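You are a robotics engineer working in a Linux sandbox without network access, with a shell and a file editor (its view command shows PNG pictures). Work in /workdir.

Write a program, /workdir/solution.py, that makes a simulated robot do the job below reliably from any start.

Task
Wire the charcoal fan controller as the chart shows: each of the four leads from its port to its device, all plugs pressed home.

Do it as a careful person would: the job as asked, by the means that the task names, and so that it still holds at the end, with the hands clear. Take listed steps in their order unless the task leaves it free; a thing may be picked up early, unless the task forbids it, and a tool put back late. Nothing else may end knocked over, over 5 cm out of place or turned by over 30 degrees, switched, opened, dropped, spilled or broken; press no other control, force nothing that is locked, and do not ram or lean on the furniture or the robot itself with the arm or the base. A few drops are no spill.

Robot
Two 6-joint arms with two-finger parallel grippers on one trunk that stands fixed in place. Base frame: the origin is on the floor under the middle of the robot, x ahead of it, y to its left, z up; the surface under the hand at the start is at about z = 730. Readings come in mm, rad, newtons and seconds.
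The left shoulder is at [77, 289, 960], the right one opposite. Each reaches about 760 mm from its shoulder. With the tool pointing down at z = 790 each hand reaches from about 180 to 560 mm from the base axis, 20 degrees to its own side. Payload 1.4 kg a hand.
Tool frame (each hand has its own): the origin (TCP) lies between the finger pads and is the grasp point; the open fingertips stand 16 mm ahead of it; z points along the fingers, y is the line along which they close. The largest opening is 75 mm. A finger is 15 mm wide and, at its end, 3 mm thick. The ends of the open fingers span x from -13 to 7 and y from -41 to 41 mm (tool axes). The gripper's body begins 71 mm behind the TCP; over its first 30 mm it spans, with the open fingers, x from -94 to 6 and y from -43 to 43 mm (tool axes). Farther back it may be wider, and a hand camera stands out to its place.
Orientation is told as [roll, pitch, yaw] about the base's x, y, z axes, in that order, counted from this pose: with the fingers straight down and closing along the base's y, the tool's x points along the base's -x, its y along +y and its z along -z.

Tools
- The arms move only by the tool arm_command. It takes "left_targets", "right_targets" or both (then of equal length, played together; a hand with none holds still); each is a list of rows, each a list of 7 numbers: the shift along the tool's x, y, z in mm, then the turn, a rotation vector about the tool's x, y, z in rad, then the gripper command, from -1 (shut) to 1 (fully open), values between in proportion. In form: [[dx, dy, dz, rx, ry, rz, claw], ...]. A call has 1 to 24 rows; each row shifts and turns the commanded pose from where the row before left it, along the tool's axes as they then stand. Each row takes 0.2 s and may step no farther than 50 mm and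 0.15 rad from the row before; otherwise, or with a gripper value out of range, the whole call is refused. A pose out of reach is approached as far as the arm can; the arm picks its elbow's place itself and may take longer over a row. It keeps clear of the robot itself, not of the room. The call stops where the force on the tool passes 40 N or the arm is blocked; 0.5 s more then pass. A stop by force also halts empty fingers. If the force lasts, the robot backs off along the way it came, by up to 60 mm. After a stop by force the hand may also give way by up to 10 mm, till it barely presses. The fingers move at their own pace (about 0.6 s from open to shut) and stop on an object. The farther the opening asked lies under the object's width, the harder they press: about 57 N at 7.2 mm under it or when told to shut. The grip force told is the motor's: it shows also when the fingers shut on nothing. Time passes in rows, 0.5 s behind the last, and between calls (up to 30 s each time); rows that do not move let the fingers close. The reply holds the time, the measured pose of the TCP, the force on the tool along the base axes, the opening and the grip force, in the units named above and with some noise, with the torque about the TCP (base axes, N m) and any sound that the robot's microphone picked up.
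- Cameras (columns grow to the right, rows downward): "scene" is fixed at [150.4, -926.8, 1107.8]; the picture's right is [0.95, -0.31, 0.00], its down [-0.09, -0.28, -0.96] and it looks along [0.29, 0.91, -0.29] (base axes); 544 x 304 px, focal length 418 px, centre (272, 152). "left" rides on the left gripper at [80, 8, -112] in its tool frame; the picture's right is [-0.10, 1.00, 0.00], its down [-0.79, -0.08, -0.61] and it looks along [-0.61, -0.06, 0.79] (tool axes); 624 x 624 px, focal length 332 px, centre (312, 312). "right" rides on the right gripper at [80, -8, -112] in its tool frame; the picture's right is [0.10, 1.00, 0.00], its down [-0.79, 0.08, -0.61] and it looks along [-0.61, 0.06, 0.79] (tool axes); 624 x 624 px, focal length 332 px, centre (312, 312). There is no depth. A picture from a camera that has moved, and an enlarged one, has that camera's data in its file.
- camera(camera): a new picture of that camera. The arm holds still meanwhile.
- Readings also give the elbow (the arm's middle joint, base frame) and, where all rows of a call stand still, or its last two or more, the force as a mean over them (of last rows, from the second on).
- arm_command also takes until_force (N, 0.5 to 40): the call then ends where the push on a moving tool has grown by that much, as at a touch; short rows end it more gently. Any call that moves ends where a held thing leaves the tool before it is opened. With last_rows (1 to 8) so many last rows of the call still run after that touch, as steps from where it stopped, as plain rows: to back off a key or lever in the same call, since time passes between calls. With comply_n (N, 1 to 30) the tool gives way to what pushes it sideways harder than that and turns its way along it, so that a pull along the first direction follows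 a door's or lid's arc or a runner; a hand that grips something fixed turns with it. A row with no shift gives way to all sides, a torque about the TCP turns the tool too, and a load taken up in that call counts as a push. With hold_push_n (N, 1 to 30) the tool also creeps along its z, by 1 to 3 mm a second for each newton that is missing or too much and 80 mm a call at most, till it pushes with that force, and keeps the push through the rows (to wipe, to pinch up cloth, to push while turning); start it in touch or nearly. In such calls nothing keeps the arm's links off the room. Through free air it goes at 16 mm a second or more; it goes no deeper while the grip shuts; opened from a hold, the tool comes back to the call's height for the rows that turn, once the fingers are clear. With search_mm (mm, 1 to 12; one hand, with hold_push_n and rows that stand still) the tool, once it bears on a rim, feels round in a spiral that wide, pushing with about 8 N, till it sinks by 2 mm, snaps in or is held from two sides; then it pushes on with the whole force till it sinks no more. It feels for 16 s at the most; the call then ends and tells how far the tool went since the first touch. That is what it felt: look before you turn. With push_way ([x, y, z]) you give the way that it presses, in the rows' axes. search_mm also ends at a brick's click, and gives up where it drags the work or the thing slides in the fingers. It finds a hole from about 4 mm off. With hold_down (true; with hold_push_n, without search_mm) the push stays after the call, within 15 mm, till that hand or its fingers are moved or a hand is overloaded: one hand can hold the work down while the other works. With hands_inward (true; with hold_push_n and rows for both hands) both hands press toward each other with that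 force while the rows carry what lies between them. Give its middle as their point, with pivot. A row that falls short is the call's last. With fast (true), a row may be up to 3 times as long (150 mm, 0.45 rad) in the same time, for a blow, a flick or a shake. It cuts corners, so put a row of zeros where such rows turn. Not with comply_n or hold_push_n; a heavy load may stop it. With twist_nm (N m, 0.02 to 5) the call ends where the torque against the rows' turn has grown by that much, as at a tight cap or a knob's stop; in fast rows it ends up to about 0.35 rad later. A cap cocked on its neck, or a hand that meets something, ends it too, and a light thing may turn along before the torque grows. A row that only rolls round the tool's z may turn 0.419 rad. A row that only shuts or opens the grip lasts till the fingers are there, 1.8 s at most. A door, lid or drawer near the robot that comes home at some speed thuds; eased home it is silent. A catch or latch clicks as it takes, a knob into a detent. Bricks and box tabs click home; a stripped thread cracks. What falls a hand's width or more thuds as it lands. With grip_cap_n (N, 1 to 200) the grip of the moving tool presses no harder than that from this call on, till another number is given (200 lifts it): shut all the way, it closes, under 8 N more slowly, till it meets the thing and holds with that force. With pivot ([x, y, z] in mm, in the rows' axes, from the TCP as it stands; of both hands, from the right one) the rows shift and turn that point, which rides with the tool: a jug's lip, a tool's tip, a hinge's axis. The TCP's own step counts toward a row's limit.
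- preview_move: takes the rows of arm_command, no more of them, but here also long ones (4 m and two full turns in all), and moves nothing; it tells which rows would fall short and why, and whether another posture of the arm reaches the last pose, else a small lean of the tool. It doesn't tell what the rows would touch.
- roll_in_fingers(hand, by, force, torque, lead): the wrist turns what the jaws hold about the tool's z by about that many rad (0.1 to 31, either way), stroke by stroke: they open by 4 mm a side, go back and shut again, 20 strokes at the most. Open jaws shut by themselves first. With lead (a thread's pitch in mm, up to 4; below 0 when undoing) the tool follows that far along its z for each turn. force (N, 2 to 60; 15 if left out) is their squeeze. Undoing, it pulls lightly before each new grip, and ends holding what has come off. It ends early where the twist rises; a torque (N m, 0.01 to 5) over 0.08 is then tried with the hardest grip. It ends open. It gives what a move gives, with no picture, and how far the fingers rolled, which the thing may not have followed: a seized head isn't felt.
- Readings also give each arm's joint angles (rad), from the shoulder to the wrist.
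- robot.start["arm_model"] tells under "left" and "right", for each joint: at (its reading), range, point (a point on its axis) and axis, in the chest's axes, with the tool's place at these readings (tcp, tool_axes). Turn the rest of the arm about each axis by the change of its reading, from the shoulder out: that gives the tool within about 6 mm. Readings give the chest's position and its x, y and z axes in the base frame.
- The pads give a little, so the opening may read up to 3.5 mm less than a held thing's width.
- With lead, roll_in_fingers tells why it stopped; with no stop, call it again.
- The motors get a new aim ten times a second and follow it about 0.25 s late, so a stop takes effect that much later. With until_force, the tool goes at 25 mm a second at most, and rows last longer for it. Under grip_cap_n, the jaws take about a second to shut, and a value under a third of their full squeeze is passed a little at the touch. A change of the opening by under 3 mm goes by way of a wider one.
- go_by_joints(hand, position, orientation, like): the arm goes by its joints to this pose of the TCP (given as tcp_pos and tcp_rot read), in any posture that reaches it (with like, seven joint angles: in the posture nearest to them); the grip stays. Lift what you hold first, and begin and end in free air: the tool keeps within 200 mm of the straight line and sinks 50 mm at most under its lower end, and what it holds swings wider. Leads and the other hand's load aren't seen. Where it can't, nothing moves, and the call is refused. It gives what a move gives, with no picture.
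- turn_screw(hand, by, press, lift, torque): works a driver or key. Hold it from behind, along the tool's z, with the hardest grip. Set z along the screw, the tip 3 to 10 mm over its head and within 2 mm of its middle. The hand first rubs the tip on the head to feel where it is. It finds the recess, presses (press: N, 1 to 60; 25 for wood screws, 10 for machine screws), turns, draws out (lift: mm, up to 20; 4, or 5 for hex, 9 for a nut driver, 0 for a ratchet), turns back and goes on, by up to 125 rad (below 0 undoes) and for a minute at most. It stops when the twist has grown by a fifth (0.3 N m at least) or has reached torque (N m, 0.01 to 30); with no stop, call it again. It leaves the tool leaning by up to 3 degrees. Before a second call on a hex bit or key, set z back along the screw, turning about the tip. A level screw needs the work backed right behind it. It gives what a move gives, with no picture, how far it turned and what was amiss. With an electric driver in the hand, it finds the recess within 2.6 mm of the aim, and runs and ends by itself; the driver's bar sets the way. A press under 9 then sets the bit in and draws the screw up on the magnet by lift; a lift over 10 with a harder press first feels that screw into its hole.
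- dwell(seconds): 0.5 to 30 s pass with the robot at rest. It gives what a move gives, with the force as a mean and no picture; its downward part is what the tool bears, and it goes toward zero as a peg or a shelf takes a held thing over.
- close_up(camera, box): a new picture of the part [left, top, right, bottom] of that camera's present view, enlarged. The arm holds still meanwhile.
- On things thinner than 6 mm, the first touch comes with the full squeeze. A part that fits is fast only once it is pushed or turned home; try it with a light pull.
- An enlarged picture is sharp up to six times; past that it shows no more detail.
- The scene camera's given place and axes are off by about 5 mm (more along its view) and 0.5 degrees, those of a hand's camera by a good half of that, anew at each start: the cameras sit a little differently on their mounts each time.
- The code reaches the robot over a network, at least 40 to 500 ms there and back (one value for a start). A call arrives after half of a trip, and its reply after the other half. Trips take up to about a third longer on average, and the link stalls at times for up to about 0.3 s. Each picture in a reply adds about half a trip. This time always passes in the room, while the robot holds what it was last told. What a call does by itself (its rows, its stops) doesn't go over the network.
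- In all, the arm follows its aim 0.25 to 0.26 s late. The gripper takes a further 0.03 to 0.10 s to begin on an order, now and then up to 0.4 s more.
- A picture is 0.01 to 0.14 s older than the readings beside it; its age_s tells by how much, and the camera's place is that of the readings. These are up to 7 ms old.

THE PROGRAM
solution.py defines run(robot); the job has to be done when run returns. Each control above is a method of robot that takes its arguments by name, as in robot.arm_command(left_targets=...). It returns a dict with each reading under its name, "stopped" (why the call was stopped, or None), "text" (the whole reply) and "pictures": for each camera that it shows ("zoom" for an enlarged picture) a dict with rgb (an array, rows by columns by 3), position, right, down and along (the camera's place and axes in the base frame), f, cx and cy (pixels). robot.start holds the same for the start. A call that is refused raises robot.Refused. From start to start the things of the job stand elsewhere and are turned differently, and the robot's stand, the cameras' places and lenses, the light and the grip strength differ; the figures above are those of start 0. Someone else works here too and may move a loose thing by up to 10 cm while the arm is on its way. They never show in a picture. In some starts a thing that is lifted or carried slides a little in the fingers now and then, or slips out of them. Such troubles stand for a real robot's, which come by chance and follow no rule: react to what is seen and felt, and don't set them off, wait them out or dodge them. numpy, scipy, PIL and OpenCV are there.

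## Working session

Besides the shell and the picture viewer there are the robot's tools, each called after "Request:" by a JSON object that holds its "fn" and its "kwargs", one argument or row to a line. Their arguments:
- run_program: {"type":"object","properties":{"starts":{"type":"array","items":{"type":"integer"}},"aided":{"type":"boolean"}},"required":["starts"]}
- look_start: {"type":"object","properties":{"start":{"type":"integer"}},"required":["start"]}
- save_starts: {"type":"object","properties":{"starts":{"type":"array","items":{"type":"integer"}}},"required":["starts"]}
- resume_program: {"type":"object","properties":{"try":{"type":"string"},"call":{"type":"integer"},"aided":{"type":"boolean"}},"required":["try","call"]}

Start 0 reads:
time: 0.0
left_tcp_pos: [316.6, 103.6, 959.0]
left_tcp_rot: [-0.01, -0.002, -0.005]
left_wrist_force: [0.3, 0.2, 0.0]
left_torque: [0.01, 0.03, 0.01]
left_opening: 74.9
left_finger_force: 0.1
left_joint angles: [0.574, 0.33, 0.0, 1.524, 1.283, 1.562, 0.571]
left_elbow: [148.9, 243.2, 1210.0]
right_tcp_pos: [351.3, -177.7, 957.7]
right_tcp_rot: [0.009, 0.002, 0.001]
right_wrist_force: [0.3, -0.6, 0.7]
right_torque: [-0.02, -0.01, 0.01]
right_opening: 74.9
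right_finger_force: 0.0
right_joint angles: [0.346, 0.328, 0.0, 1.531, 1.283, 1.562, 0.344]
right_elbow: [159.2, -263.9, 1210.0]
chest position: [-0.1, -0.1, 959.9]
chest axes: [[1.0, -0.0004, 0.0], [0.0004, 1.0, 0.0], [0.0, 0.0, 1.0]]
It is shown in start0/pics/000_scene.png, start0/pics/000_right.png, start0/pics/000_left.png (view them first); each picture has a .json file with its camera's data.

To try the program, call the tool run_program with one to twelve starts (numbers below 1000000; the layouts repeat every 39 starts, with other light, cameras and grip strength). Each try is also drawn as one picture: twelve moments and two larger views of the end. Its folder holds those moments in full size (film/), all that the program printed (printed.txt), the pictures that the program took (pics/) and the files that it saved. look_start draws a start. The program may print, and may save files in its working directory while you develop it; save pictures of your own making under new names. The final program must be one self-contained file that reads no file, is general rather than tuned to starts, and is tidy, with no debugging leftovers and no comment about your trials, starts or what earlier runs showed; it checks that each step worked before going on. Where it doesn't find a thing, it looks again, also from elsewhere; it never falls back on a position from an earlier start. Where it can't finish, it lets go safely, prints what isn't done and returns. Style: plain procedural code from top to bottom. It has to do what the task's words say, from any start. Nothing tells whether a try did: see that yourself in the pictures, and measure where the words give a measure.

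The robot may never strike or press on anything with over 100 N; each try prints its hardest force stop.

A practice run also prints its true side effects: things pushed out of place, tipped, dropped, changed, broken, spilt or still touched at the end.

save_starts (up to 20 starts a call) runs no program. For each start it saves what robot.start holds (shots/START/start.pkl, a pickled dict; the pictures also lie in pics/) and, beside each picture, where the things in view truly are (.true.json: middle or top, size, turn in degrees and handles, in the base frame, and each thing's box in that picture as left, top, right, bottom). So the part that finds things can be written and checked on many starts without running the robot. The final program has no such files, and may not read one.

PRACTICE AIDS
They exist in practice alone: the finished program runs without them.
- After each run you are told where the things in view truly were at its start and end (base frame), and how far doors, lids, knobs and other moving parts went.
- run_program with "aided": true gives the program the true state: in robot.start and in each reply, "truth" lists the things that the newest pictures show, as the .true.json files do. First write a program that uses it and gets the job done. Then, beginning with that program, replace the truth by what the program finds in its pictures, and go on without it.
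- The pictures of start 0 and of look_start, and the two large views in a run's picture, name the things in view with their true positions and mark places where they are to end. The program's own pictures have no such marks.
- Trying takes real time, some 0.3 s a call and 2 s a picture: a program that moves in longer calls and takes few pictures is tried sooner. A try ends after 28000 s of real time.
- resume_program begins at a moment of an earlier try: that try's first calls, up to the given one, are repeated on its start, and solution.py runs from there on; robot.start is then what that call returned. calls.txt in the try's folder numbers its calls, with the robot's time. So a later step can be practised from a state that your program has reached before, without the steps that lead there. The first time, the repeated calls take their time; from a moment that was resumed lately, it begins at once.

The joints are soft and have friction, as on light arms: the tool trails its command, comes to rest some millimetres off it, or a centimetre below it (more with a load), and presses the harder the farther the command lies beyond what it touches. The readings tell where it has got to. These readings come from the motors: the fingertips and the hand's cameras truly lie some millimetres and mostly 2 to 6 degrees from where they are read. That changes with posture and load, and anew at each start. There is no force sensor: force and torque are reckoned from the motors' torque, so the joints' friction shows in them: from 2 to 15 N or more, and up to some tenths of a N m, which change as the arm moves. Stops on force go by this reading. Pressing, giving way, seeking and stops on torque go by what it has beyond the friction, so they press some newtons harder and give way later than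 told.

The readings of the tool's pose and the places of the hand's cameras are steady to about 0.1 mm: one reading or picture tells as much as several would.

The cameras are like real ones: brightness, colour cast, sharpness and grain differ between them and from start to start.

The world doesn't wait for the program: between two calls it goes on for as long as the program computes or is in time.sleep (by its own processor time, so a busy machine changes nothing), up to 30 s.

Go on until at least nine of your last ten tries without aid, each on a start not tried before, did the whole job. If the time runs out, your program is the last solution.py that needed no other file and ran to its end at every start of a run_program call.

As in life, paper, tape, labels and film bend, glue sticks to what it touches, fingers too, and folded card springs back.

```bash
cd /workdir; ls -laR . | head -60; cat start0/pics/*.json; nproc; free -g
```

```text
.:
total 16
drwxr-xr-x  4 agent agent 4096 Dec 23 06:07 .
drwxr-xr-x 22 root  root  4096 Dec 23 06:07 ..
drwxr-xr-x  2 agent agent 4096 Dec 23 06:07 pics
drwxr-xr-x  3 agent agent 4096 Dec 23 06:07 start0

./pics:
total 8
drwxr-xr-x 2 agent agent 4096 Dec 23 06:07 .
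drwxr-xr-x 4 agent agent 4096 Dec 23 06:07 ..

./start0:
total 12
drwxr-xr-x 3 agent agent 4096 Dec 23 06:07 .
drwxr-xr-x 4 agent agent 4096 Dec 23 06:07 ..
drwxr-xr-x 2 agent agent 4096 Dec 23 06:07 pics

./start0/pics:
total 1272
drwxr-xr-x 2 agent agent   4096 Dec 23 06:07 .
drwxr-xr-x 3 agent agent   4096 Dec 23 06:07 ..
-rw-r--r-- 1 agent agent    198 Jan  1  1970 000_left.json
-rw-r--r-- 1 agent agent 458286 Jan  1  1970 000_left.png
-rw-r--r-- 1 agent agent    195 Jan  1  1970 000_right.json
-rw-r--r-- 1 agent agent 558291 Jan  1  1970 000_right.png
-rw-r--r-- 1 agent agent    196 Jan  1  1970 000_scene.json
-rw-r--r-- 1 agent agent 259078 Jan  1  1970 000_scene.png
{"position": [236.5, 112.8, 1070.4], "right": [0.1022, 0.9947, -0.0116], "down": [0.7859, -0.0736, 0.6138], "along": [0.6098, -0.0718, -0.7893], "f": 331.5, "cx": 312.0, "cy": 312.0, "age_s": 0.048}{"position": [271.3, -186.1, 1069.1], "right": [-0.1003, 0.995, 0.0075], "down": [0.788, 0.0747, 0.6111], "along": [0.6076, 0.0672, -0.7914], "f": 331.5, "cx": 312.0, "cy": 312.0, "age_s": 0.026}{"position": [150.4, -926.8, 1107.8], "right": [0.9514, -0.308, 0.0], "down": [-0.0895, -0.2766, -0.9568], "along": [0.2947, 0.9103, -0.2907], "f": 417.6, "cx": 272.0, "cy": 152.0, "age_s": 0.079}2
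               total        used        free      shared  buff/cache   available
Mem:               3           0           3           0           0           3
Swap:              0           0           0
```

View /workdir/start0/pics/000_scene.png

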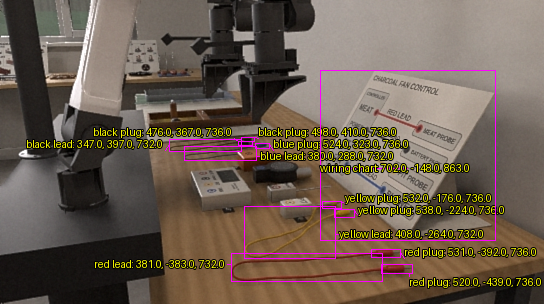

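View /workdir/start0/pics/000_right.png

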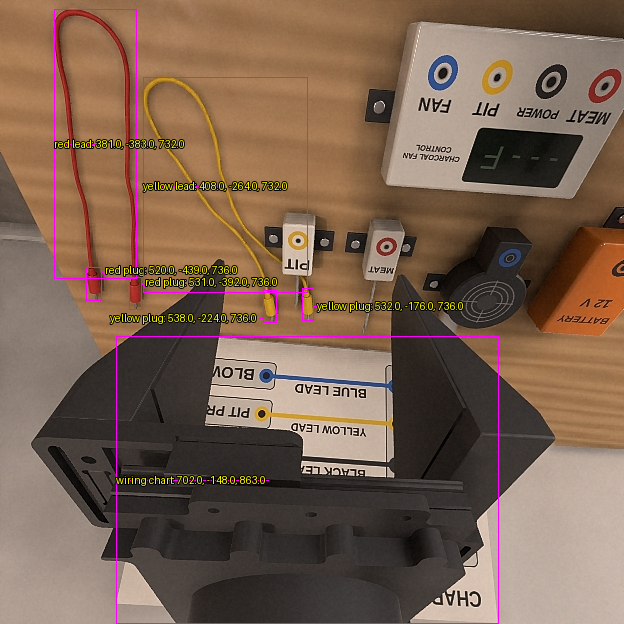

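View /workdir/start0/pics/000_left.png

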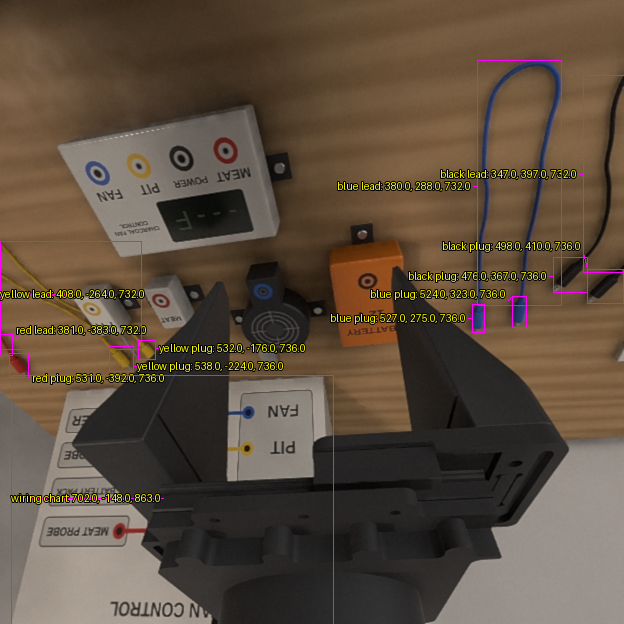

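Request:
{"fn": "save_starts", "kwargs": {
  "starts": [0,1,2,3,4,5,6,7,8,9,10,11,12,13,14,15,16,17,18,19]
}}

```text
shots/0: start.pkl, pics/000_scene.true.json, pics/000_right.true.json, pics/000_left.true.json
shots/1: start.pkl, pics/000_scene.true.json, pics/000_right.true.json, pics/000_left.true.json
shots/2: start.pkl, pics/000_scene.true.json, pics/000_right.true.json, pics/000_left.true.json
shots/3: start.pkl, pics/000_scene.true.json, pics/000_right.true.json, pics/000_left.true.json
shots/4: start.pkl, pics/000_scene.true.json, pics/000_right.true.json, pics/000_left.true.json
shots/5: start.pkl, pics/000_scene.true.json, pics/000_right.true.json, pics/000_left.true.json
shots/6: start.pkl, pics/000_scene.true.json, pics/000_right.true.json, pics/000_left.true.json
shots/7: start.pkl, pics/000_scene.true.json, pics/000_right.true.json, pics/000_left.true.json
shots/8: start.pkl, pics/000_scene.true.json, pics/000_right.true.json, pics/000_left.true.json
shots/9: start.pkl, pics/000_scene.true.json, pics/000_right.true.json, pics/000_left.true.json
shots/10: start.pkl, pics/000_scene.true.json, pics/000_right.true.json, pics/000_left.true.json
shots/11: start.pkl, pics/000_scene.true.json, pics/000_right.true.json, pics/000_left.true.json
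shots/12: start.pkl, pics/000_scene.true.json, pics/000_right.true.json, pics/000_left.true.json
shots/13: start.pkl, pics/000_scene.true.json, pics/000_right.true.json, pics/000_left.true.json
shots/14: start.pkl, pics/000_scene.true.json, pics/000_right.true.json, pics/000_left.true.json
shots/15: start.pkl, pics/000_scene.true.json, pics/000_right.true.json, pics/000_left.true.json
shots/16: start.pkl, pics/000_scene.true.json, pics/000_right.true.json, pics/000_left.true.json
shots/17: start.pkl, pics/000_scene.true.json, pics/000_right.true.json, pics/000_left.true.json
shots/18: start.pkl, pics/000_scene.true.json, pics/000_right.true.json, pics/000_left.true.json
shots/19: start.pkl, pics/000_scene.true.json, pics/000_right.true.json, pics/000_left.true.json
```

```bash
cd /workdir; ls -R shots | head -40; python3 -c "
import cv2,scipy,numpy,sys;print(cv2.__version__,scipy.__version__,numpy.__version__,sys.version)"; pip list 2>/dev/null
```

```text
shots:
0
1
10
11
12
13
14
15
16
17
18
19
2
3
4
5
6
7
8
9

shots/0:
pics
start.pkl

shots/0/pics:
000_left.json
000_left.png
000_left.true.json
000_right.json
000_right.png
000_right.true.json
000_scene.json
000_scene.png
000_scene.true.json

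shots/1:
pics
start.pkl
4.12.0 1.16.1 2.3.5 3.13.15 (main, Aug  5 2026, 12:25:43) [GCC 15.3.0]
```

Request:
{"fn": "save_starts", "kwargs": {
  "starts": [20,21,22,23,24,25,26,27,28,29,30,31,32,33,34,35,36,37,38,39]
}}

```text
shots/20: start.pkl, pics/000_scene.true.json, pics/000_right.true.json, pics/000_left.true.json
shots/21: start.pkl, pics/000_scene.true.json, pics/000_right.true.json, pics/000_left.true.json
shots/22: start.pkl, pics/000_scene.true.json, pics/000_right.true.json, pics/000_left.true.json
shots/23: start.pkl, pics/000_scene.true.json, pics/000_right.true.json, pics/000_left.true.json
shots/24: start.pkl, pics/000_scene.true.json, pics/000_right.true.json, pics/000_left.true.json
shots/25: start.pkl, pics/000_scene.true.json, pics/000_right.true.json, pics/000_left.true.json
shots/26: start.pkl, pics/000_scene.true.json, pics/000_right.true.json, pics/000_left.true.json
shots/27: start.pkl, pics/000_scene.true.json, pics/000_right.true.json, pics/000_left.true.json
shots/28: start.pkl, pics/000_scene.true.json, pics/000_right.true.json, pics/000_left.true.json
shots/29: start.pkl, pics/000_scene.true.json, pics/000_right.true.json, pics/000_left.true.json
shots/30: start.pkl, pics/000_scene.true.json, pics/000_right.true.json, pics/000_left.true.json
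shots/31: start.pkl, pics/000_scene.true.json, pics/000_right.true.json, pics/000_left.true.json
shots/32: start.pkl, pics/000_scene.true.json, pics/000_right.true.json, pics/000_left.true.json
shots/33: start.pkl, pics/000_scene.true.json, pics/000_right.true.json, pics/000_left.true.json
shots/34: start.pkl, pics/000_scene.true.json, pics/000_right.true.json, pics/000_left.true.json
shots/35: start.pkl, pics/000_scene.true.json, pics/000_right.true.json, pics/000_left.true.json
shots/36: start.pkl, pics/000_scene.true.json, pics/000_right.true.json, pics/000_left.true.json
shots/37: start.pkl, pics/000_scene.true.json, pics/000_right.true.json, pics/000_left.true.json
shots/38: start.pkl, pics/000_scene.true.json, pics/000_right.true.json, pics/000_left.true.json
shots/39: start.pkl, pics/000_scene.true.json, pics/000_right.true.json, pics/000_left.true.json
```

```bash
cd /workdir; cat shots/0/pics/000_right.true.json; echo; cat shots/0/pics/000_left.true.json; echo;  python3 -c "
import pickle
d=pickle.load(open('shots/0/start.pkl','rb'))
for k,v in d.items():
    if k=='pictures':
        for c,p in v.items(): print(c,{a:(b if a!='rgb' else b.shape) for a,b in p.items()})
    else: print(k,':',v)
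"
```

```text
{"time_s": 0.0, "things": [{"name": "red lead", "centre": [381.0, -383.0, 732.0], "corners": [[498.0, -434.0, 736.0], [508.0, -387.0, 736.0], [281.0, -340.0, 732.0], [272.0, -379.0, 732.0]], "top_z": 736.0, "box": [54, 9, 136, 278]}, {"name": "red plug", "centre": [531.0, -392.0, 736.0], "size": [12.0, 12.0, 50.0], "yaw": -103.0, "tilt": 90, "foot_top_z": [730.0, 743.0], "box": [129, 277, 141, 309]}, {"name": "red plug", "centre": [520.0, -439.0, 736.0], "size": [12.0, 12.0, 50.0], "yaw": -103.0, "tilt": 90, "foot_top_z": [730.0, 743.0], "box": [86, 267, 101, 300]}, {"name": "black lead", "centre": [347.0, 397.0, 732.0], "corners": [[241.0, 370.0, 732.0], [458.0, 376.0, 736.0], [480.0, 419.0, 736.0], [240.0, 406.0, 732.0]], "top_z": 736.0}, {"name": "black plug", "centre": [498.0, 410.0, 736.0], "size": [12.0, 12.0, 46.0], "yaw": -117.0, "tilt": 90, "foot_top_z": [730.0, 743.0]}, {"name": "black plug", "centre": [476.0, 367.0, 736.0], "size": [12.0, 12.0, 46.0], "yaw": -117.0, "tilt": 90, "foot_top_z": [730.0, 742.0]}, {"name": "yellow lead", "centre": [408.0, -264.0, 732.0], "corners": [[319.0, -327.0, 732.0], [516.0, -227.0, 736.0], [509.0, -179.0, 736.0], [306.0, -298.0, 732.0]], "top_z": 736.0, "box": [143, 77, 307, 292]}, {"name": "yellow plug", "centre": [532.0, -176.0, 736.0], "size": [12.0, 12.0, 50.0], "yaw": -82.0, "tilt": 90, "foot_top_z": [730.0, 743.0], "box": [302, 288, 313, 320]}, {"name": "yellow plug", "centre": [538.0, -224.0, 736.0], "size": [12.0, 12.0, 50.0], "yaw": -82.0, "tilt": 90, "foot_top_z": [730.0, 743.0], "box": [263, 290, 276, 322]}, {"name": "blue lead", "centre": [380.0, 288.0, 732.0], "corners": [[277.0, 262.0, 732.0], [507.0, 274.0, 736.0], [503.0, 322.0, 736.0], [276.0, 303.0, 732.0]], "top_z": 736.0}, {"name": "blue plug",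 "centre": [524.0, 323.0, 736.0], "size": [12.0, 12.0, 46.0], "yaw": -86.0, "tilt": 90, "foot_top_z": [730.0, 743.0]}, {"name": "blue plug", "centre": [527.0, 275.0, 736.0], "size": [12.0, 12.0, 46.0], "yaw": -86.0, "tilt": 90, "foot_top_z": [730.0, 742.0]}, {"name": "wiring chart", "centre": [702.0, -148.0, 863.0], "size": [420.0, 193.0, 265.0], "yaw": -92.0, "tilt": 0, "foot_top_z": [730.0, 995.0], "box": [116, 336, 498, 623]}]}
{"time_s": 0.0, "things": [{"name": "red lead", "centre": [381.0, -383.0, 732.0], "corners": [[498.0, -434.0, 736.0], [508.0, -387.0, 736.0], [281.0, -340.0, 732.0], [272.0, -379.0, 732.0]], "top_z": 736.0, "box": [0, 334, 12, 355]}, {"name": "red plug", "centre": [531.0, -392.0, 736.0], "size": [12.0, 12.0, 50.0], "yaw": -103.0, "tilt": 90, "foot_top_z": [730.0, 743.0], "box": [9, 353, 28, 377]}, {"name": "red plug", "centre": [520.0, -439.0, 736.0], "size": [12.0, 12.0, 50.0], "yaw": -103.0, "tilt": 90, "foot_top_z": [730.0, 743.0]}, {"name": "black lead", "centre": [347.0, 397.0, 732.0], "corners": [[241.0, 370.0, 732.0], [458.0, 376.0, 736.0], [480.0, 419.0, 736.0], [240.0, 406.0, 732.0]], "top_z": 736.0, "box": [583, 75, 624, 272]}, {"name": "black plug", "centre": [498.0, 410.0, 736.0], "size": [12.0, 12.0, 46.0], "yaw": -117.0, "tilt": 90, "foot_top_z": [730.0, 743.0], "box": [587, 269, 623, 303]}, {"name": "black plug", "centre": [476.0, 367.0, 736.0], "size": [12.0, 12.0, 46.0], "yaw": -117.0, "tilt": 90, "foot_top_z": [730.0, 742.0], "box": [553, 257, 587, 292]}, {"name": "yellow lead", "centre": [408.0, -264.0, 732.0], "corners": [[319.0, -327.0, 732.0], [516.0, -227.0, 736.0], [509.0, -179.0, 736.0], [306.0, -298.0, 732.0]], "top_z": 736.0, "box": [0, 241, 141, 349]}, {"name": "yellow plug", "centre": [532.0, -176.0, 736.0], "size":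 [12.0, 12.0, 50.0], "yaw": -82.0, "tilt": 90, "foot_top_z": [730.0, 743.0], "box": [138, 340, 155, 359]}, {"name": "yellow plug", "centre": [538.0, -224.0, 736.0], "size": [12.0, 12.0, 50.0], "yaw": -82.0, "tilt": 90, "foot_top_z": [730.0, 743.0], "box": [109, 346, 133, 371]}, {"name": "blue lead", "centre": [380.0, 288.0, 732.0], "corners": [[277.0, 262.0, 732.0], [507.0, 274.0, 736.0], [503.0, 322.0, 736.0], [276.0, 303.0, 732.0]], "top_z": 736.0, "box": [477, 60, 561, 305]}, {"name": "blue plug", "centre": [524.0, 323.0, 736.0], "size": [12.0, 12.0, 46.0], "yaw": -86.0, "tilt": 90, "foot_top_z": [730.0, 743.0], "box": [512, 296, 526, 327]}, {"name": "blue plug", "centre": [527.0, 275.0, 736.0], "size": [12.0, 12.0, 46.0], "yaw": -86.0, "tilt": 90, "foot_top_z": [730.0, 742.0], "box": [472, 304, 484, 332]}, {"name": "wiring chart", "centre": [702.0, -148.0, 863.0], "size": [420.0, 193.0, 265.0], "yaw": -92.0, "tilt": 0, "foot_top_z": [730.0, 995.0], "box": [11, 375, 333, 624]}]}
stopped : None
text : time: 0.0
left_tcp_pos: [316.6, 103.6, 959.0]
left_tcp_rot: [-0.01, -0.002, -0.005]
left_wrist_force: [0.3, 0.2, 0.0]
left_torque: [0.01, 0.03, 0.01]
left_opening: 74.9
left_finger_force: 0.1
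left_joint angles: [0.574, 0.33, 0.0, 1.524, 1.283, 1.562, 0.571]
left_elbow: [148.9, 243.2, 1210.0]
right_tcp_pos: [351.3, -177.7, 957.7]
right_tcp_rot: [0.009, 0.002, 0.001]
right_wrist_force: [0.3, -0.6, 0.7]
right_torque: [-0.02, -0.01, 0.01]
right_opening: 74.9
right_finger_force: 0.0
right_joint angles: [0.346, 0.328, 0.0, 1.531, 1.283, 1.562, 0.344]
right_elbow: [159.2, -263.9, 1210.0]
chest position: [-0.1, -0.1, 959.9]
chest axes: [[1.0, -0.0004, 0.0], [0.0004, 1.0, 0.0], [0.0, 0.0, 1.0]]
time : 0.0
left_tcp_pos : [316.6, 103.6, 959.0]
left_tcp_rot : [-0.01, -0.002, -0.005]
left_wrist_force : [0.3, 0.2, 0.0]
left_torque : [0.01, 0.03, 0.01]
left_opening : 74.9
left_finger_force : 0.1
left_joint angles : [0.574, 0.33, 0.0, 1.524, 1.283, 1.562, 0.571]
left_elbow : [148.9, 243.2, 1210.0]
right_tcp_pos : [351.3, -177.7, 957.7]
right_tcp_rot : [0.009, 0.002, 0.001]
right_wrist_force : [0.3, -0.6, 0.7]
right_torque : [-0.02, -0.01, 0.01]
right_opening : 74.9
right_finger_force : 0.0
right_joint angles : [0.346, 0.328, 0.0, 1.531, 1.283, 1.562, 0.344]
right_elbow : [159.2, -263.9, 1210.0]
chest position : [-0.1, -0.1, 959.9]
chest axes : [[1.0, -0.0004, 0.0], [0.0004, 1.0, 0.0], [0.0, 0.0, 1.0]]
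scene {'position': array([ 150.4, -926.8, 1107.8]), 'right': array([ 0.9514, -0.308 ,  0.    ]), 'down': array([-0.0895, -0.2766, -0.9568]), 'along': array([ 0.2947,  0.9103, -0.2907]), 'f': 417.6, 'cx': 272.0, 'cy': 152.0, 'age_s': 0.079, 'rgb': (304, 544, 3)}
right {'position': array([ 271.3, -186.1, 1069.1]), 'right': array([-0.1003,  0.995 ,  0.0075]), 'down': array([0.788 , 0.0747, 0.6111]), 'along': array([ 0.6076,  0.0672, -0.7914]), 'f': 331.5, 'cx': 312.0, 'cy': 312.0, 'age_s': 0.026, 'rgb': (624, 624, 3)}
left {'position': array([ 236.5,  112.8, 1070.4]), 'right': array([ 0.1022,  0.9947, -0.0116]), 'down': array([ 0.7859, -0.0736,  0.6138]), 'along': array([ 0.6098, -0.0718, -0.7893]), 'f': 331.5, 'cx': 312.0, 'cy': 312.0, 'age_s': 0.048, 'rgb': (624, 624, 3)}
arm_model : {'left': {'at': [0.57491, 0.32952, 0.0, 1.52315, 1.28229, 1.5619, 0.57055], 'range': [[-2.58309, 3.01942], [-1.53589, 2.05949], [0.0, 0.0], [0.03491, 3.05433], [-1.53589, 1.53589], [0.03491, 3.10669], [-2.05949, 2.05949]], 'point': [[60.0, 300.0, -40.9], [76.8, 289.1, 0.0], [76.8, 289.1, 0.0], [148.5, 242.7, 249.8], [360.0, 105.6, 239.3], [393.5, 83.9, 165.6], [360.4, 105.0, 130.0]], 'axis': [[0.0, 0.0, -1.0], [0.5438, 0.8392, 0.0], [0.0, 0.0, 0.0], [0.5438, 0.8392, 0.0], [0.5438, 0.8392, 0.0], [0.8392, -0.5438, 0.0067], [-0.0008, 0.0111, 0.9999]], 'slides': [False, False, False, False, False, False, False], 'tcp': [316.5, 103.7, -1.0], 'tool_axes': [[-1.0, 0.0043, -0.0009], [0.0043, 0.9999, -0.0111], [0.0008, -0.0111, -0.9999]]}, 'right': {'at': [0.3461, 0.3276, 0.0, 1.53083, 1.28264, 1.56259, 0.34331], 'range': [[-2.58309, 3.01942], [-1.53589, 2.05949], [0.0, 0.0], [0.03491, 3.05433], [-1.53589, 1.53589], [0.03491, 3.10669], [-2.05949, 2.05949]], 'point': [[60.0, -300.0, -40.9], [78.8, -293.2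, 0.0], [78.8, -293.2, 0.0], [158.7, -264.4, 250.0], [395.7, -178.9, 238.0], [432.9, -165.5, 164.0], [395.7, -178.6, 128.7]], 'axis': [[0.0, 0.0, 1.0], [-0.3393, 0.9407, 0.0], [0.0, 0.0, 0.0], [-0.3393, 0.9407, 0.0], [-0.3393, 0.9407, 0.0], [-0.9407, -0.3393, -0.0006], [-0.0022, 0.008, -1.0]], 'slides': [False, False, False, False, False, False, False], 'tcp': [351.4, -177.7, -2.2], 'tool_axes': [[-1.0, -0.0028, 0.0022], [-0.0028, 1.0, 0.008], [-0.0022, 0.008, -1.0]]}}
```

```bash
cd /workdir; mkdir -p dev view; cat > dev/sheet.py <<'E'
import pickle,cv2,numpy as np,sys
def load(s): return pickle.load(open(f'/workdir/shots/{s}/start.pkl','rb'))
if __name__=='__main__':
    for g in range(0,40,6):
        rows=[]
        ims=[]
        for s in range(g,min(g+6,40)):
            d=load(s)
            im=np.hstack([d['left']['rgb'][:480][::-1,::-1] if 'left' in d else d['pictures']['left']['rgb'][:480][::-1,::-1],d['right']['rgb'][:480][::-1,::-1]]).copy()
            im=cv2.resize(im,None,fx=.75,fy=.75,interpolation=cv2.INTER_AREA)
            cv2.putText(im,str(s),(5,25),0,1,(255,0,255),2)
            ims.append(im)
        while len(ims)<6: ims.append(ims[0]*0)
        out=np.vstack([np.hstack(ims[i:i+2]) for i in (0,2,4)])
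        cv2.imwrite(f'/workdir/view/sheet{g}.png',out[:,:,::-1])
E
python3 dev/sheet.py; python3 -c "
import pickle
d=pickle.load(open('shots/0/start.pkl','rb'));print(d.keys())"
```

```text
dict_keys(['stopped', 'text', 'time', 'left_tcp_pos', 'left_tcp_rot', 'left_wrist_force', 'left_torque', 'left_opening', 'left_finger_force', 'left_joint angles', 'left_elbow', 'right_tcp_pos', 'right_tcp_rot', 'right_wrist_force', 'right_torque', 'right_opening', 'right_finger_force', 'right_joint angles', 'right_elbow', 'chest position', 'chest axes', 'pictures', 'arm_model'])Traceback (most recent call last):
  File "/workdir/dev/sheet.py", line 9, in <module>
    im=np.hstack([d['left']['rgb'][:480][::-1,::-1] if 'left' in d else d['pictures']['left']['rgb'][:480][::-1,::-1],d['right']['rgb'][:480][::-1,::-1]]).copy()
                                                                                                                      ~^^^^^^^^^
KeyError: 'right'
```

View /workdir/view/sheet0.png

```text
The path /workdir/view/sheet0.png does not exist. Please provide a valid path.
```

```bash
cd /workdir; sed -i "s/d\['left'\]\['rgb'\]\[:480\]\[::-1,::-1\] if 'left' in d else //; s/d\['right'\]/d['pictures']['right']/" dev/sheet.py; python3 dev/sheet.py
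```

```text
(no output)
```

View /workdir/view/sheet0.png

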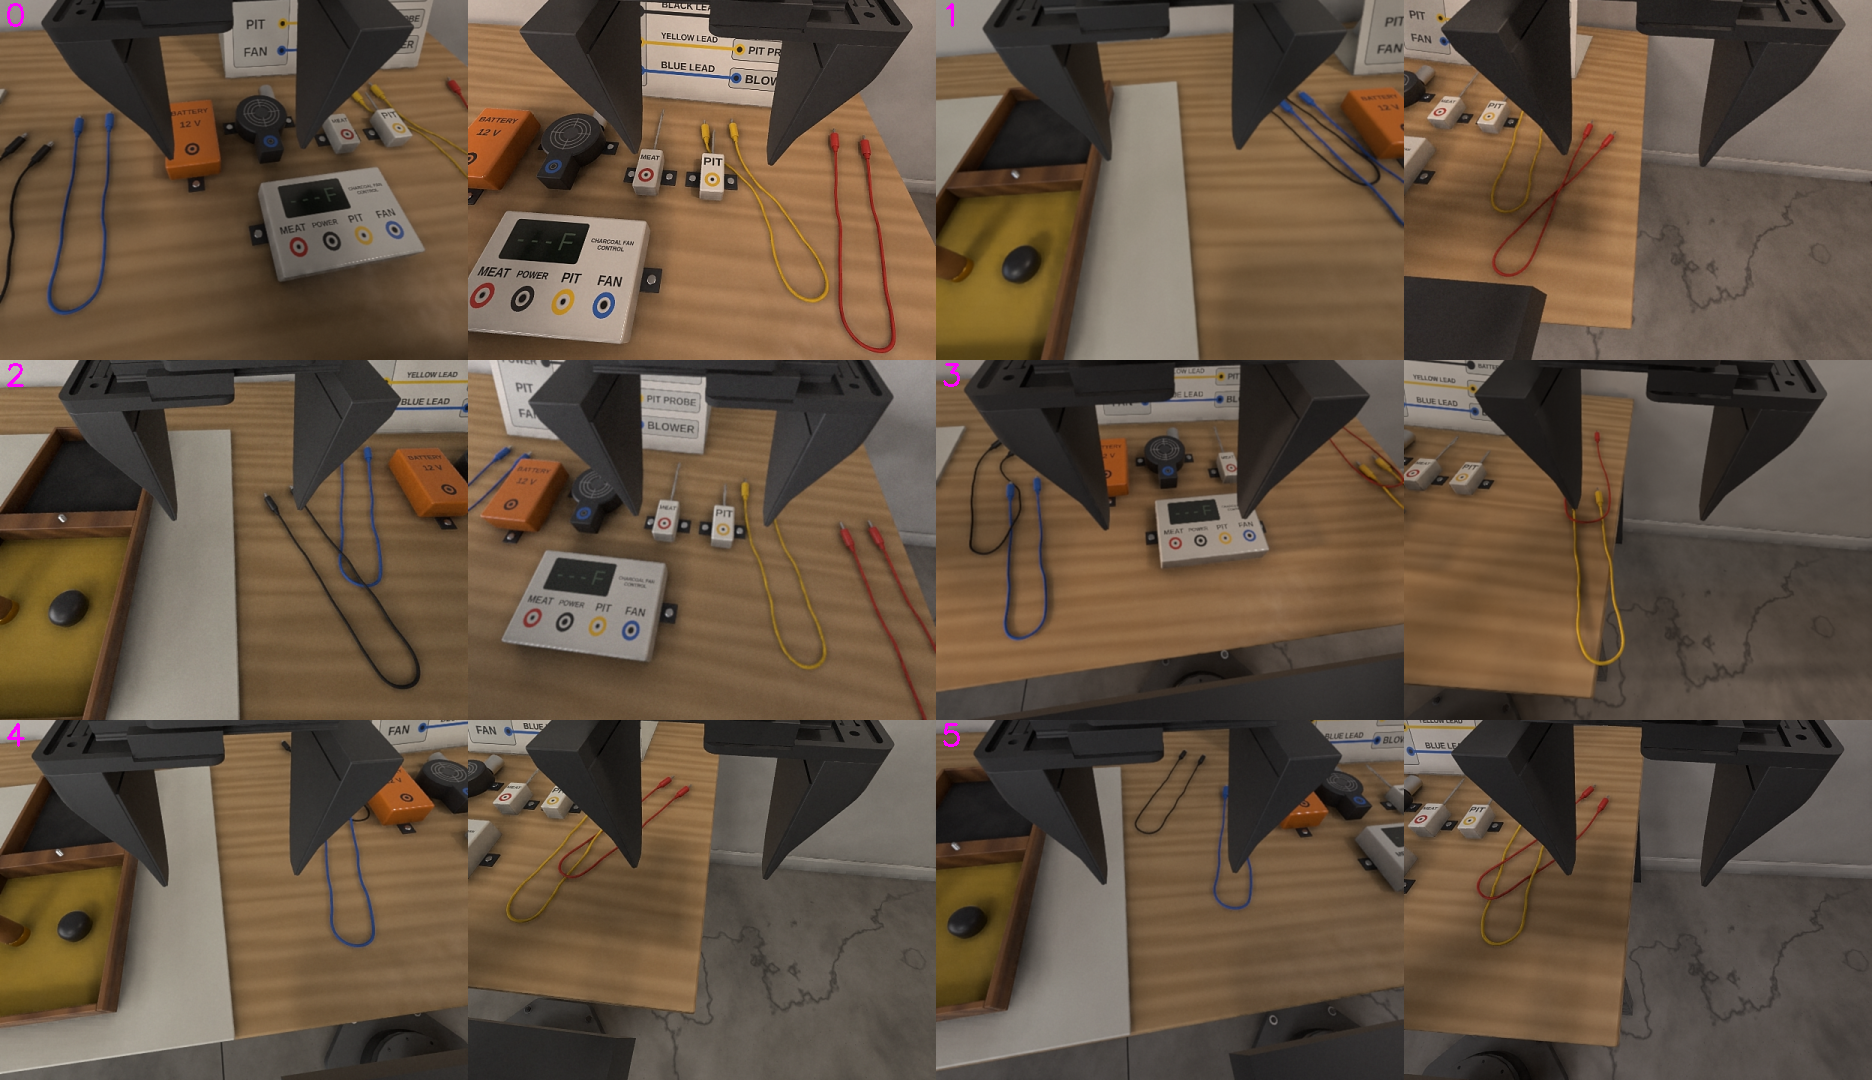

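View /workdir/view/sheet6.png

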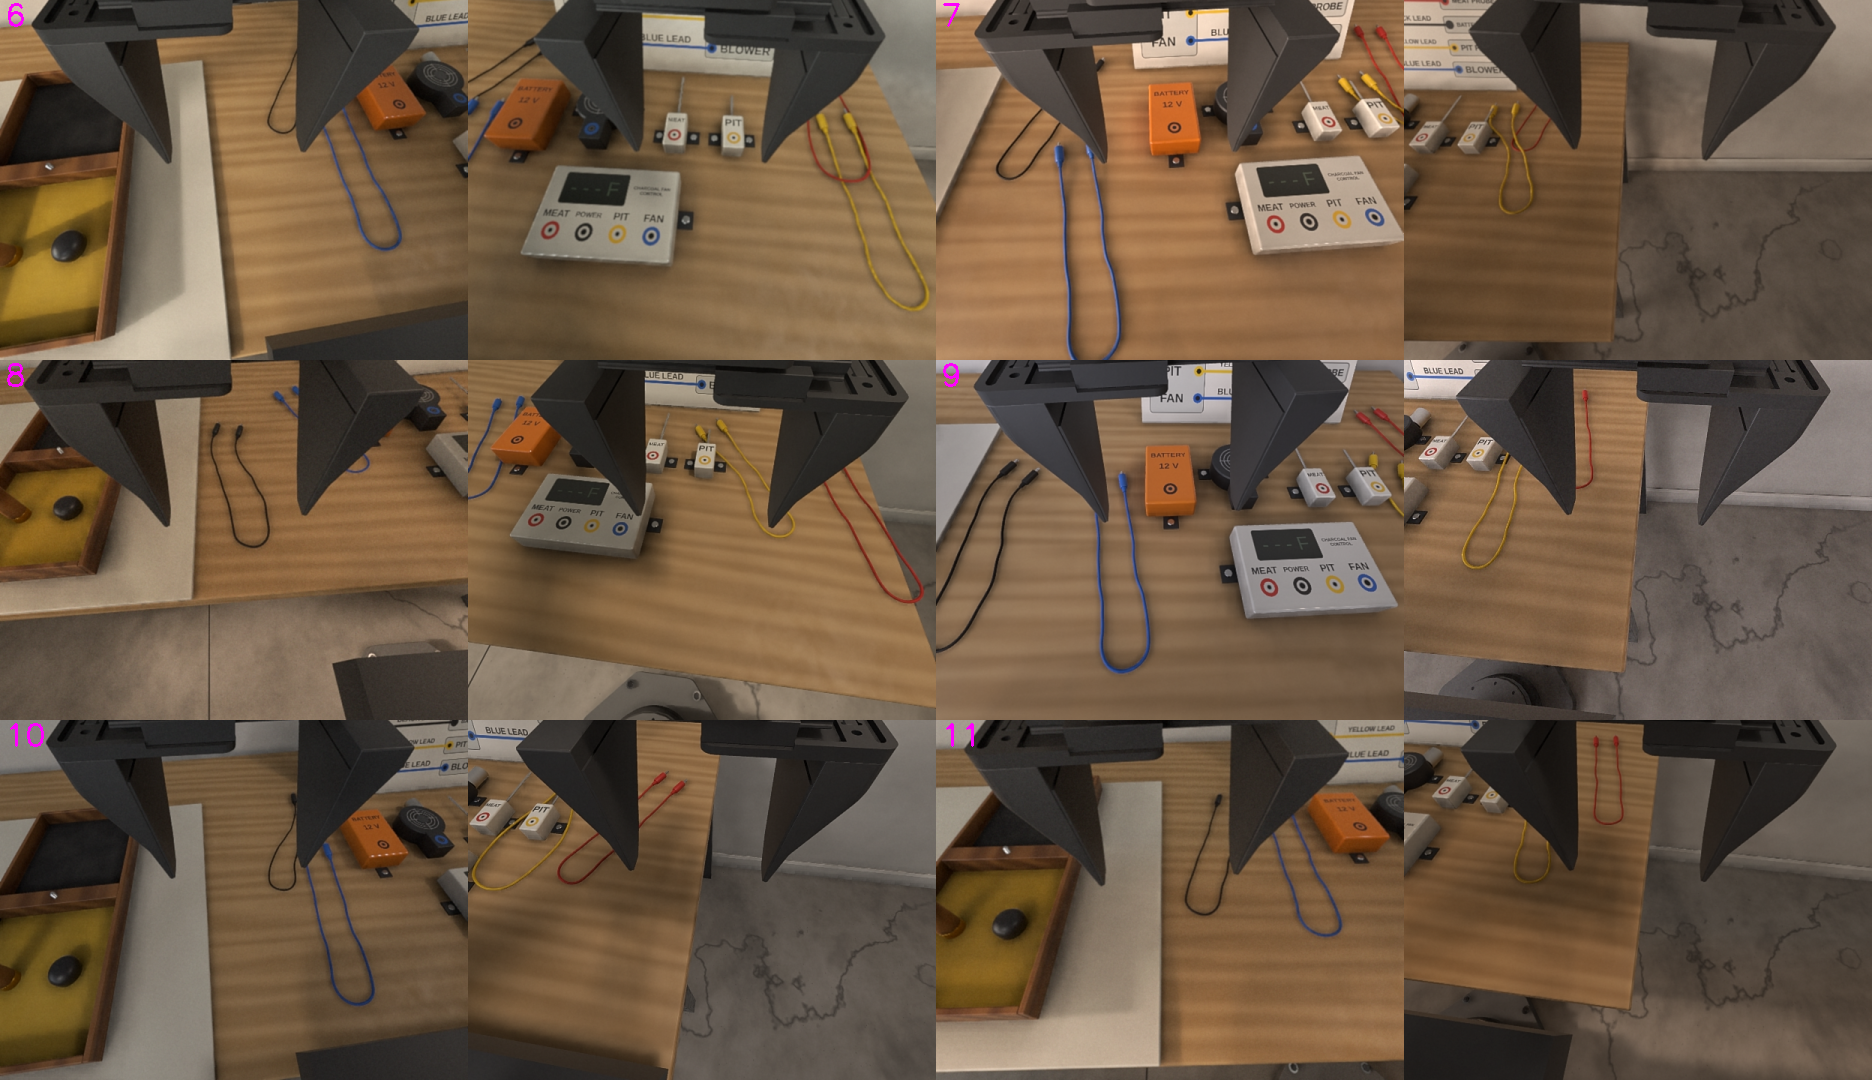

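```bash
cd /workdir; cat > dev/tr.py <<'E'
import json,glob,pickle,numpy as np
def truth(s):
    T={}
    for f in glob.glob(f'/workdir/shots/{s}/pics/*.true.json'):
        for t in json.load(open(f))['things']:
            T[(t['name'],tuple(t['centre']))]=t
    return list(T.values())
if __name__=='__main__':
  names=set()
  for s in range(40):
    T=truth(s); d=pickle.load(open(f'/workdir/shots/{s}/start.pkl','rb'))
    names|={t['name'] for t in T}
    out=f"{s:2d} "
    for c in ['black','blue','yellow','red']:
        out+=c[:3]+':'+' '.join(f"({t['centre'][0]:.0f},{t['centre'][1]:.0f},{t['yaw']+90:.0f})" for t in T if t['name']==c+' plug')+' '
    ch=[t for t in T if t['name']=='wiring chart']
    out+=' ch'+str([(t['centre'],t['yaw']+90) for t in ch])
    print(out)
  print(names)
  for s in range(0,40,3):
    d=pickle.load(open(f'/workdir/shots/{s}/start.pkl','rb'))
    print(s,d['left_tcp_pos'],d['right_tcp_pos'],d['chest position'],d['pictures']['scene']['position'],d['pictures']['left']['f'],d['pictures']['right']['f'],d['pictures']['scene']['f'])
E
python3 dev/tr.py
```

```text
 0 bla:(498,410,-27) (476,367,-27) blu:(524,323,4) (527,275,4) yel:(532,-176,8) (538,-224,8) red:(531,-392,-13) (520,-439,-13)  ch[([702.0, -148.0, 863.0], -2.0)]
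 1 bla: blu:(532,224,20) (548,178,18) yel:(526,-274,7) (529,-322,6) red:(441,-422,170) (420,-464,153)  ch[]
 2 bla:(437,357,23) (452,311,21) blu:(558,204,-16) (547,157,-16) yel:(527,-276,0) (527,-324,0) red:(452,-438,11) (461,-486,11)  ch[]
 3 bla:(618,432,-33) (592,391,-33) blu:(485,375,12) (495,328,12) yel:(466,-344,16) (480,-391,16) red:(663,-308,11) (672,-355,11)  ch[]
 4 bla:(724,284,12) blu: yel:(531,-262,-15) (518,-308,-16) red:(585,-375,-33) (559,-416,-33)  ch[]
 5 bla:(716,370,-31) (691,329,-31) blu:(568,304,-19) yel:(537,-227,-15) (550,-276,-2) red:(595,-325,-27) (559,-361,-16)  ch[]
 6 bla:(666,236,-31) (641,195,-31) blu:(481,264,0) (481,216,0) yel:(488,-345,5) (492,-392,5) red:(635,-345,-3) (633,-393,-3)  ch[([691.0, -73.0, 863.0], -1.0)]
 7 bla:(686,375,-22) (668,330,-22) blu:(466,371,14) (477,324,14) yel:(579,-137,8) (585,-185,8) red:(736,-243,-8) (729,-290,-8)  ch[]
 8 bla:(567,534,-16) (553,488,-16) blu:(666,388,18) (681,342,18) yel:(630,-71,30) (654,-112,30) red:(591,-281,16) (604,-327,16)  ch[]
 9 bla:(559,468,-27) (537,425,-27) blu:(515,315,10) (523,267,10) yel:(557,-193,-29) (534,-235,-29) red:(683,-238,14) (695,-285,14)  ch[]
10 bla:(618,300,-9) (611,252,-9) blu:(460,325,-5) (455,277,-5) yel: red:(591,-318,-27) (569,-361,-27)  ch[]
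11 bla:(606,351,-20) (590,305,-20) blu: yel:(581,-214,0) (581,-262,0) red:(715,-326,12) (725,-373,12)  ch[]
12 bla:(769,290,18) (783,244,18) blu: yel:(547,-294,32) (572,-335,32) red:(677,-366,-30) (653,-407,-30)  ch[]
13 bla:(759,226,5) blu:(637,280,-17) (623,234,-17) yel:(656,-151,11) (665,-198,11) red:(527,-387,12) (537,-434,12)  ch[]
14 bla:(423,455,29) (441,424,37) blu:(473,334,25) (471,273,-1) yel:(574,-101,-35) (547,-140,-35) red:(488,-319,5) (492,-367,5)  ch[]
15 bla:(535,301,3) (538,253,2) blu:(563,203,-23) (537,159,-9) yel:(538,-336,16) (572,-379,22) red:(604,-419,-2) (602,-467,-3)  ch[]
16 bla:(605,399,-34) (578,359,-34) blu: yel:(568,-286,-13) (557,-333,-13) red:(467,-352,32) (493,-392,32)  ch[]
17 bla:(553,328,30) (577,286,30) blu:(652,278,-14) (640,231,-14) yel:(619,-230,25) (639,-273,25) red:(718,-349,28) (741,-391,28)  ch[]
18 bla:(659,422,21) (677,376,21) blu:(576,327,27) (598,284,27) yel:(617,-244,11) red:(567,-318,-4) (565,-366,-8)  ch[]
19 bla:(614,403,-32) (588,362,-32) blu:(597,320,5) (601,272,5) yel:(558,-236,-7) red:(701,-288,-14) (689,-335,-14)  ch[]
20 bla:(668,405,23) (681,359,19) blu:(594,305,8) yel:(644,-167,-1) (643,-215,-1) red:(745,-247,19) (761,-292,19)  ch[]
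21 bla:(641,368,25) (661,324,24) blu:(583,255,10) yel:(580,-253,-21) (562,-297,-21) red:(489,-400,-19) (473,-446,-19)  ch[]
22 bla:(522,385,36) (550,346,36) blu:(598,243,14) (610,196,14) yel:(538,-237,-3) (536,-285,-3) red:(543,-403,3) (545,-451,3)  ch[]
23 bla:(627,457,-19) blu:(494,354,-9) (487,306,-9) yel:(491,-165,-26) (470,-208,-26) red:(554,-269,-1) (554,-318,-1)  ch[]
24 bla:(545,369,-39) (515,332,-39) blu:(646,187,-6) (641,139,-6) yel:(579,-278,-32) (554,-319,-32) red:(488,-346,4) (491,-394,4)  ch[]
25 bla:(575,519,-4) (571,471,-4) blu: yel:(611,-121,20) (636,-163,29) red:(568,-250,-11) (563,-298,-7)  ch[([761.0, 90.0, 863.0], 1.0)]
26 bla:(424,287,12) (435,240,12) blu:(518,225,-16) (504,178,-16) yel:(518,-214,-1) (517,-262,-1) red:(421,-412,15) (433,-459,15)  ch[]
27 bla:(558,376,37) (587,337,37) blu:(481,259,-13) (470,212,-13) yel:(437,-288,8) (444,-335,8) red:  ch[([679.0, -30.0, 863.0], -4.0)]
28 bla:(496,403,-33) blu: yel:(603,-139,-38) (573,-177,-38) red:(706,-275,-23) (687,-320,-23)  ch[]
29 bla: blu:(501,271,-28) (478,229,-28) yel:(569,-179,-2) (567,-227,-2) red:(621,-376,-36) (592,-415,-36)  ch[([752.0, -48.0, 863.0], 0.0)]
30 bla:(638,266,5) (642,218,5) blu:(434,213,-3) (432,165,-3) yel:(558,-385,-11) red:(513,-432,-20) (497,-477,-20)  ch[]
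31 bla:(660,455,-12) (650,408,-12) blu:(590,330,-10) (582,282,-10) yel:(731,-207,-6) (726,-255,-6) red:(527,-343,20) (544,-388,20)  ch[]
32 bla:(728,230,-29) (686,200,-15) blu: yel:(611,-242,-32) (586,-283,-32) red:(640,-387,-5) (636,-435,-5)  ch[]
33 bla:(525,415,-18) (510,369,-18) blu:(548,274,7) yel:(507,-279,-17) (493,-325,-17) red:(642,-304,13) (653,-351,13)  ch[]
34 bla:(501,357,-19) (486,311,-19) blu:(546,192,17) (561,145,17) yel:(575,-323,-32) (550,-363,-32) red:(483,-414,29) (507,-456,29)  ch[]
35 bla:(709,476,25) (730,432,25) blu:(595,372,-18) (580,327,-18) yel:(644,-239,14) (656,-286,14) red:(575,-298,12) (585,-346,12)  ch[]
36 bla:(546,448,-28) (523,405,-28) blu:(671,288,-31) (646,247,-31) yel:(624,-120,-12) (614,-167,-12) red:(595,-343,39) (626,-381,38)  ch[]
37 bla:(618,340,15) (630,292,15) blu:(507,266,-22) (489,221,-22) yel:(642,-242,-11) (633,-289,-11) red:(508,-388,-36) (479,-427,-36)  ch[]
38 bla:(478,432,6) (483,384,6) blu:(564,394,-19) (549,349,-19) yel:(601,-110,-17) red:  ch[]
39 bla:(498,410,-27) (476,367,-27) blu:(524,323,4) (527,275,4) yel:(532,-176,8) (538,-224,8) red:(531,-392,-13) (520,-439,-13)  ch[([702.0, -148.0, 863.0], -2.0)]
{'black lead', 'yellow plug', 'wiring chart', 'black plug', 'red lead', 'blue lead', 'table caddy', 'caddy knob', 'blue plug', 'yellow lead', 'red plug'}
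0 [316.6, 103.6, 959.0] [351.3, -177.7, 957.7] [-0.1, -0.1, 959.9] [ 150.4 -926.8 1107.8] 331.5 331.5 417.6
3 [254.3, 96.4, 1022.5] [270.4, -452.0, 991.4] [-0.0, -0.1, 960.0] [ -58.9  853.6 1056.5] 331.5 331.5 417.6
6 [274.6, 447.3, 995.4] [304.9, -136.3, 958.6] [0.1, 0.3, 960.0] [-118.6 -760.7 1207.7] 331.5 331.5 417.6
9 [339.8, 198.7, 958.1] [269.4, -453.0, 956.3] [0.0, -0.1, 960.2] [  52.8  898.1 1102.3] 331.5 331.5 403.3
12 [271.6, 448.4, 977.0] [252.4, -475.6, 998.0] [0.0, -0.1, 960.1] [ -92.  -777.7 1074.3] 331.5 331.5 417.6
15 [290.9, 418.2, 954.7] [225.3, -505.6, 957.2] [0.1, -0.1, 960.0] [  52.7  189.6 1817. ] 331.5 331.5 331.3
18 [257.6, 473.5, 956.9] [268.3, -453.6, 956.6] [-0.1, 0.0, 959.9] [ 191.7  913.8 1069.4] 331.5 331.5 417.6
21 [272.8, 447.3, 976.0] [308.9, -124.0, 957.9] [0.1, -0.1, 959.9] [  64.  -848.5 1191.2] 331.5 331.5 410.5
24 [306.6, 140.6, 959.6] [252.0, -480.5, 984.7] [-0.1, -0.1, 960.2] [  99.   824.6 1142.8] 331.5 331.5 374.6
27 [276.6, 447.6, 956.4] [309.5, -126.1, 958.3] [0.0, -0.3, 960.0] [ -92.2  820.6 1112.2] 331.5 331.5 417.6
30 [288.5, 417.1, 953.6] [225.5, -504.6, 985.3] [0.1, -0.2, 960.0] [ 136.6  169.1 1796.3] 331.5 331.5 290.6
33 [273.6, 446.2, 956.8] [250.7, -480.3, 1009.7] [0.1, -0.1, 959.9] [ -87.  -827.  1145.9] 331.5 331.5 417.6
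36 [316.7, 534.1, 959.5] [268.1, -452.4, 1007.5] [0.1, -0.1, 960.0] [ 253.4  -29.3 1856.3] 331.5 331.5 309.7
39 [309.7, 131.1, 958.3] [346.3, -187.3, 957.9] [0.1, -0.0, 960.0] [  15.4 -848.9 1240.1] 331.5 331.5 417.6
```

```bash
cd /workdir; cat > dev/sheet2.py <<'E'
import pickle,cv2,numpy as np,sys
from sheet import load
ims=[]
for s in range(39):
    im=load(s)['pictures']['scene']['rgb'].copy()
    im=cv2.resize(im,(400,224),interpolation=cv2.INTER_AREA)
    cv2.putText(im,str(s),(5,25),0,.8,(255,0,255),2)
    ims.append(im)
ims.append(ims[0]*0)
out=np.vstack([np.hstack(ims[i:i+5]) for i in range(0,40,5)])
cv2.imwrite('/workdir/view/scenes.png',out[:,:,::-1])
E
cd dev; python3 sheet2.py
```

```text
(no output)
```

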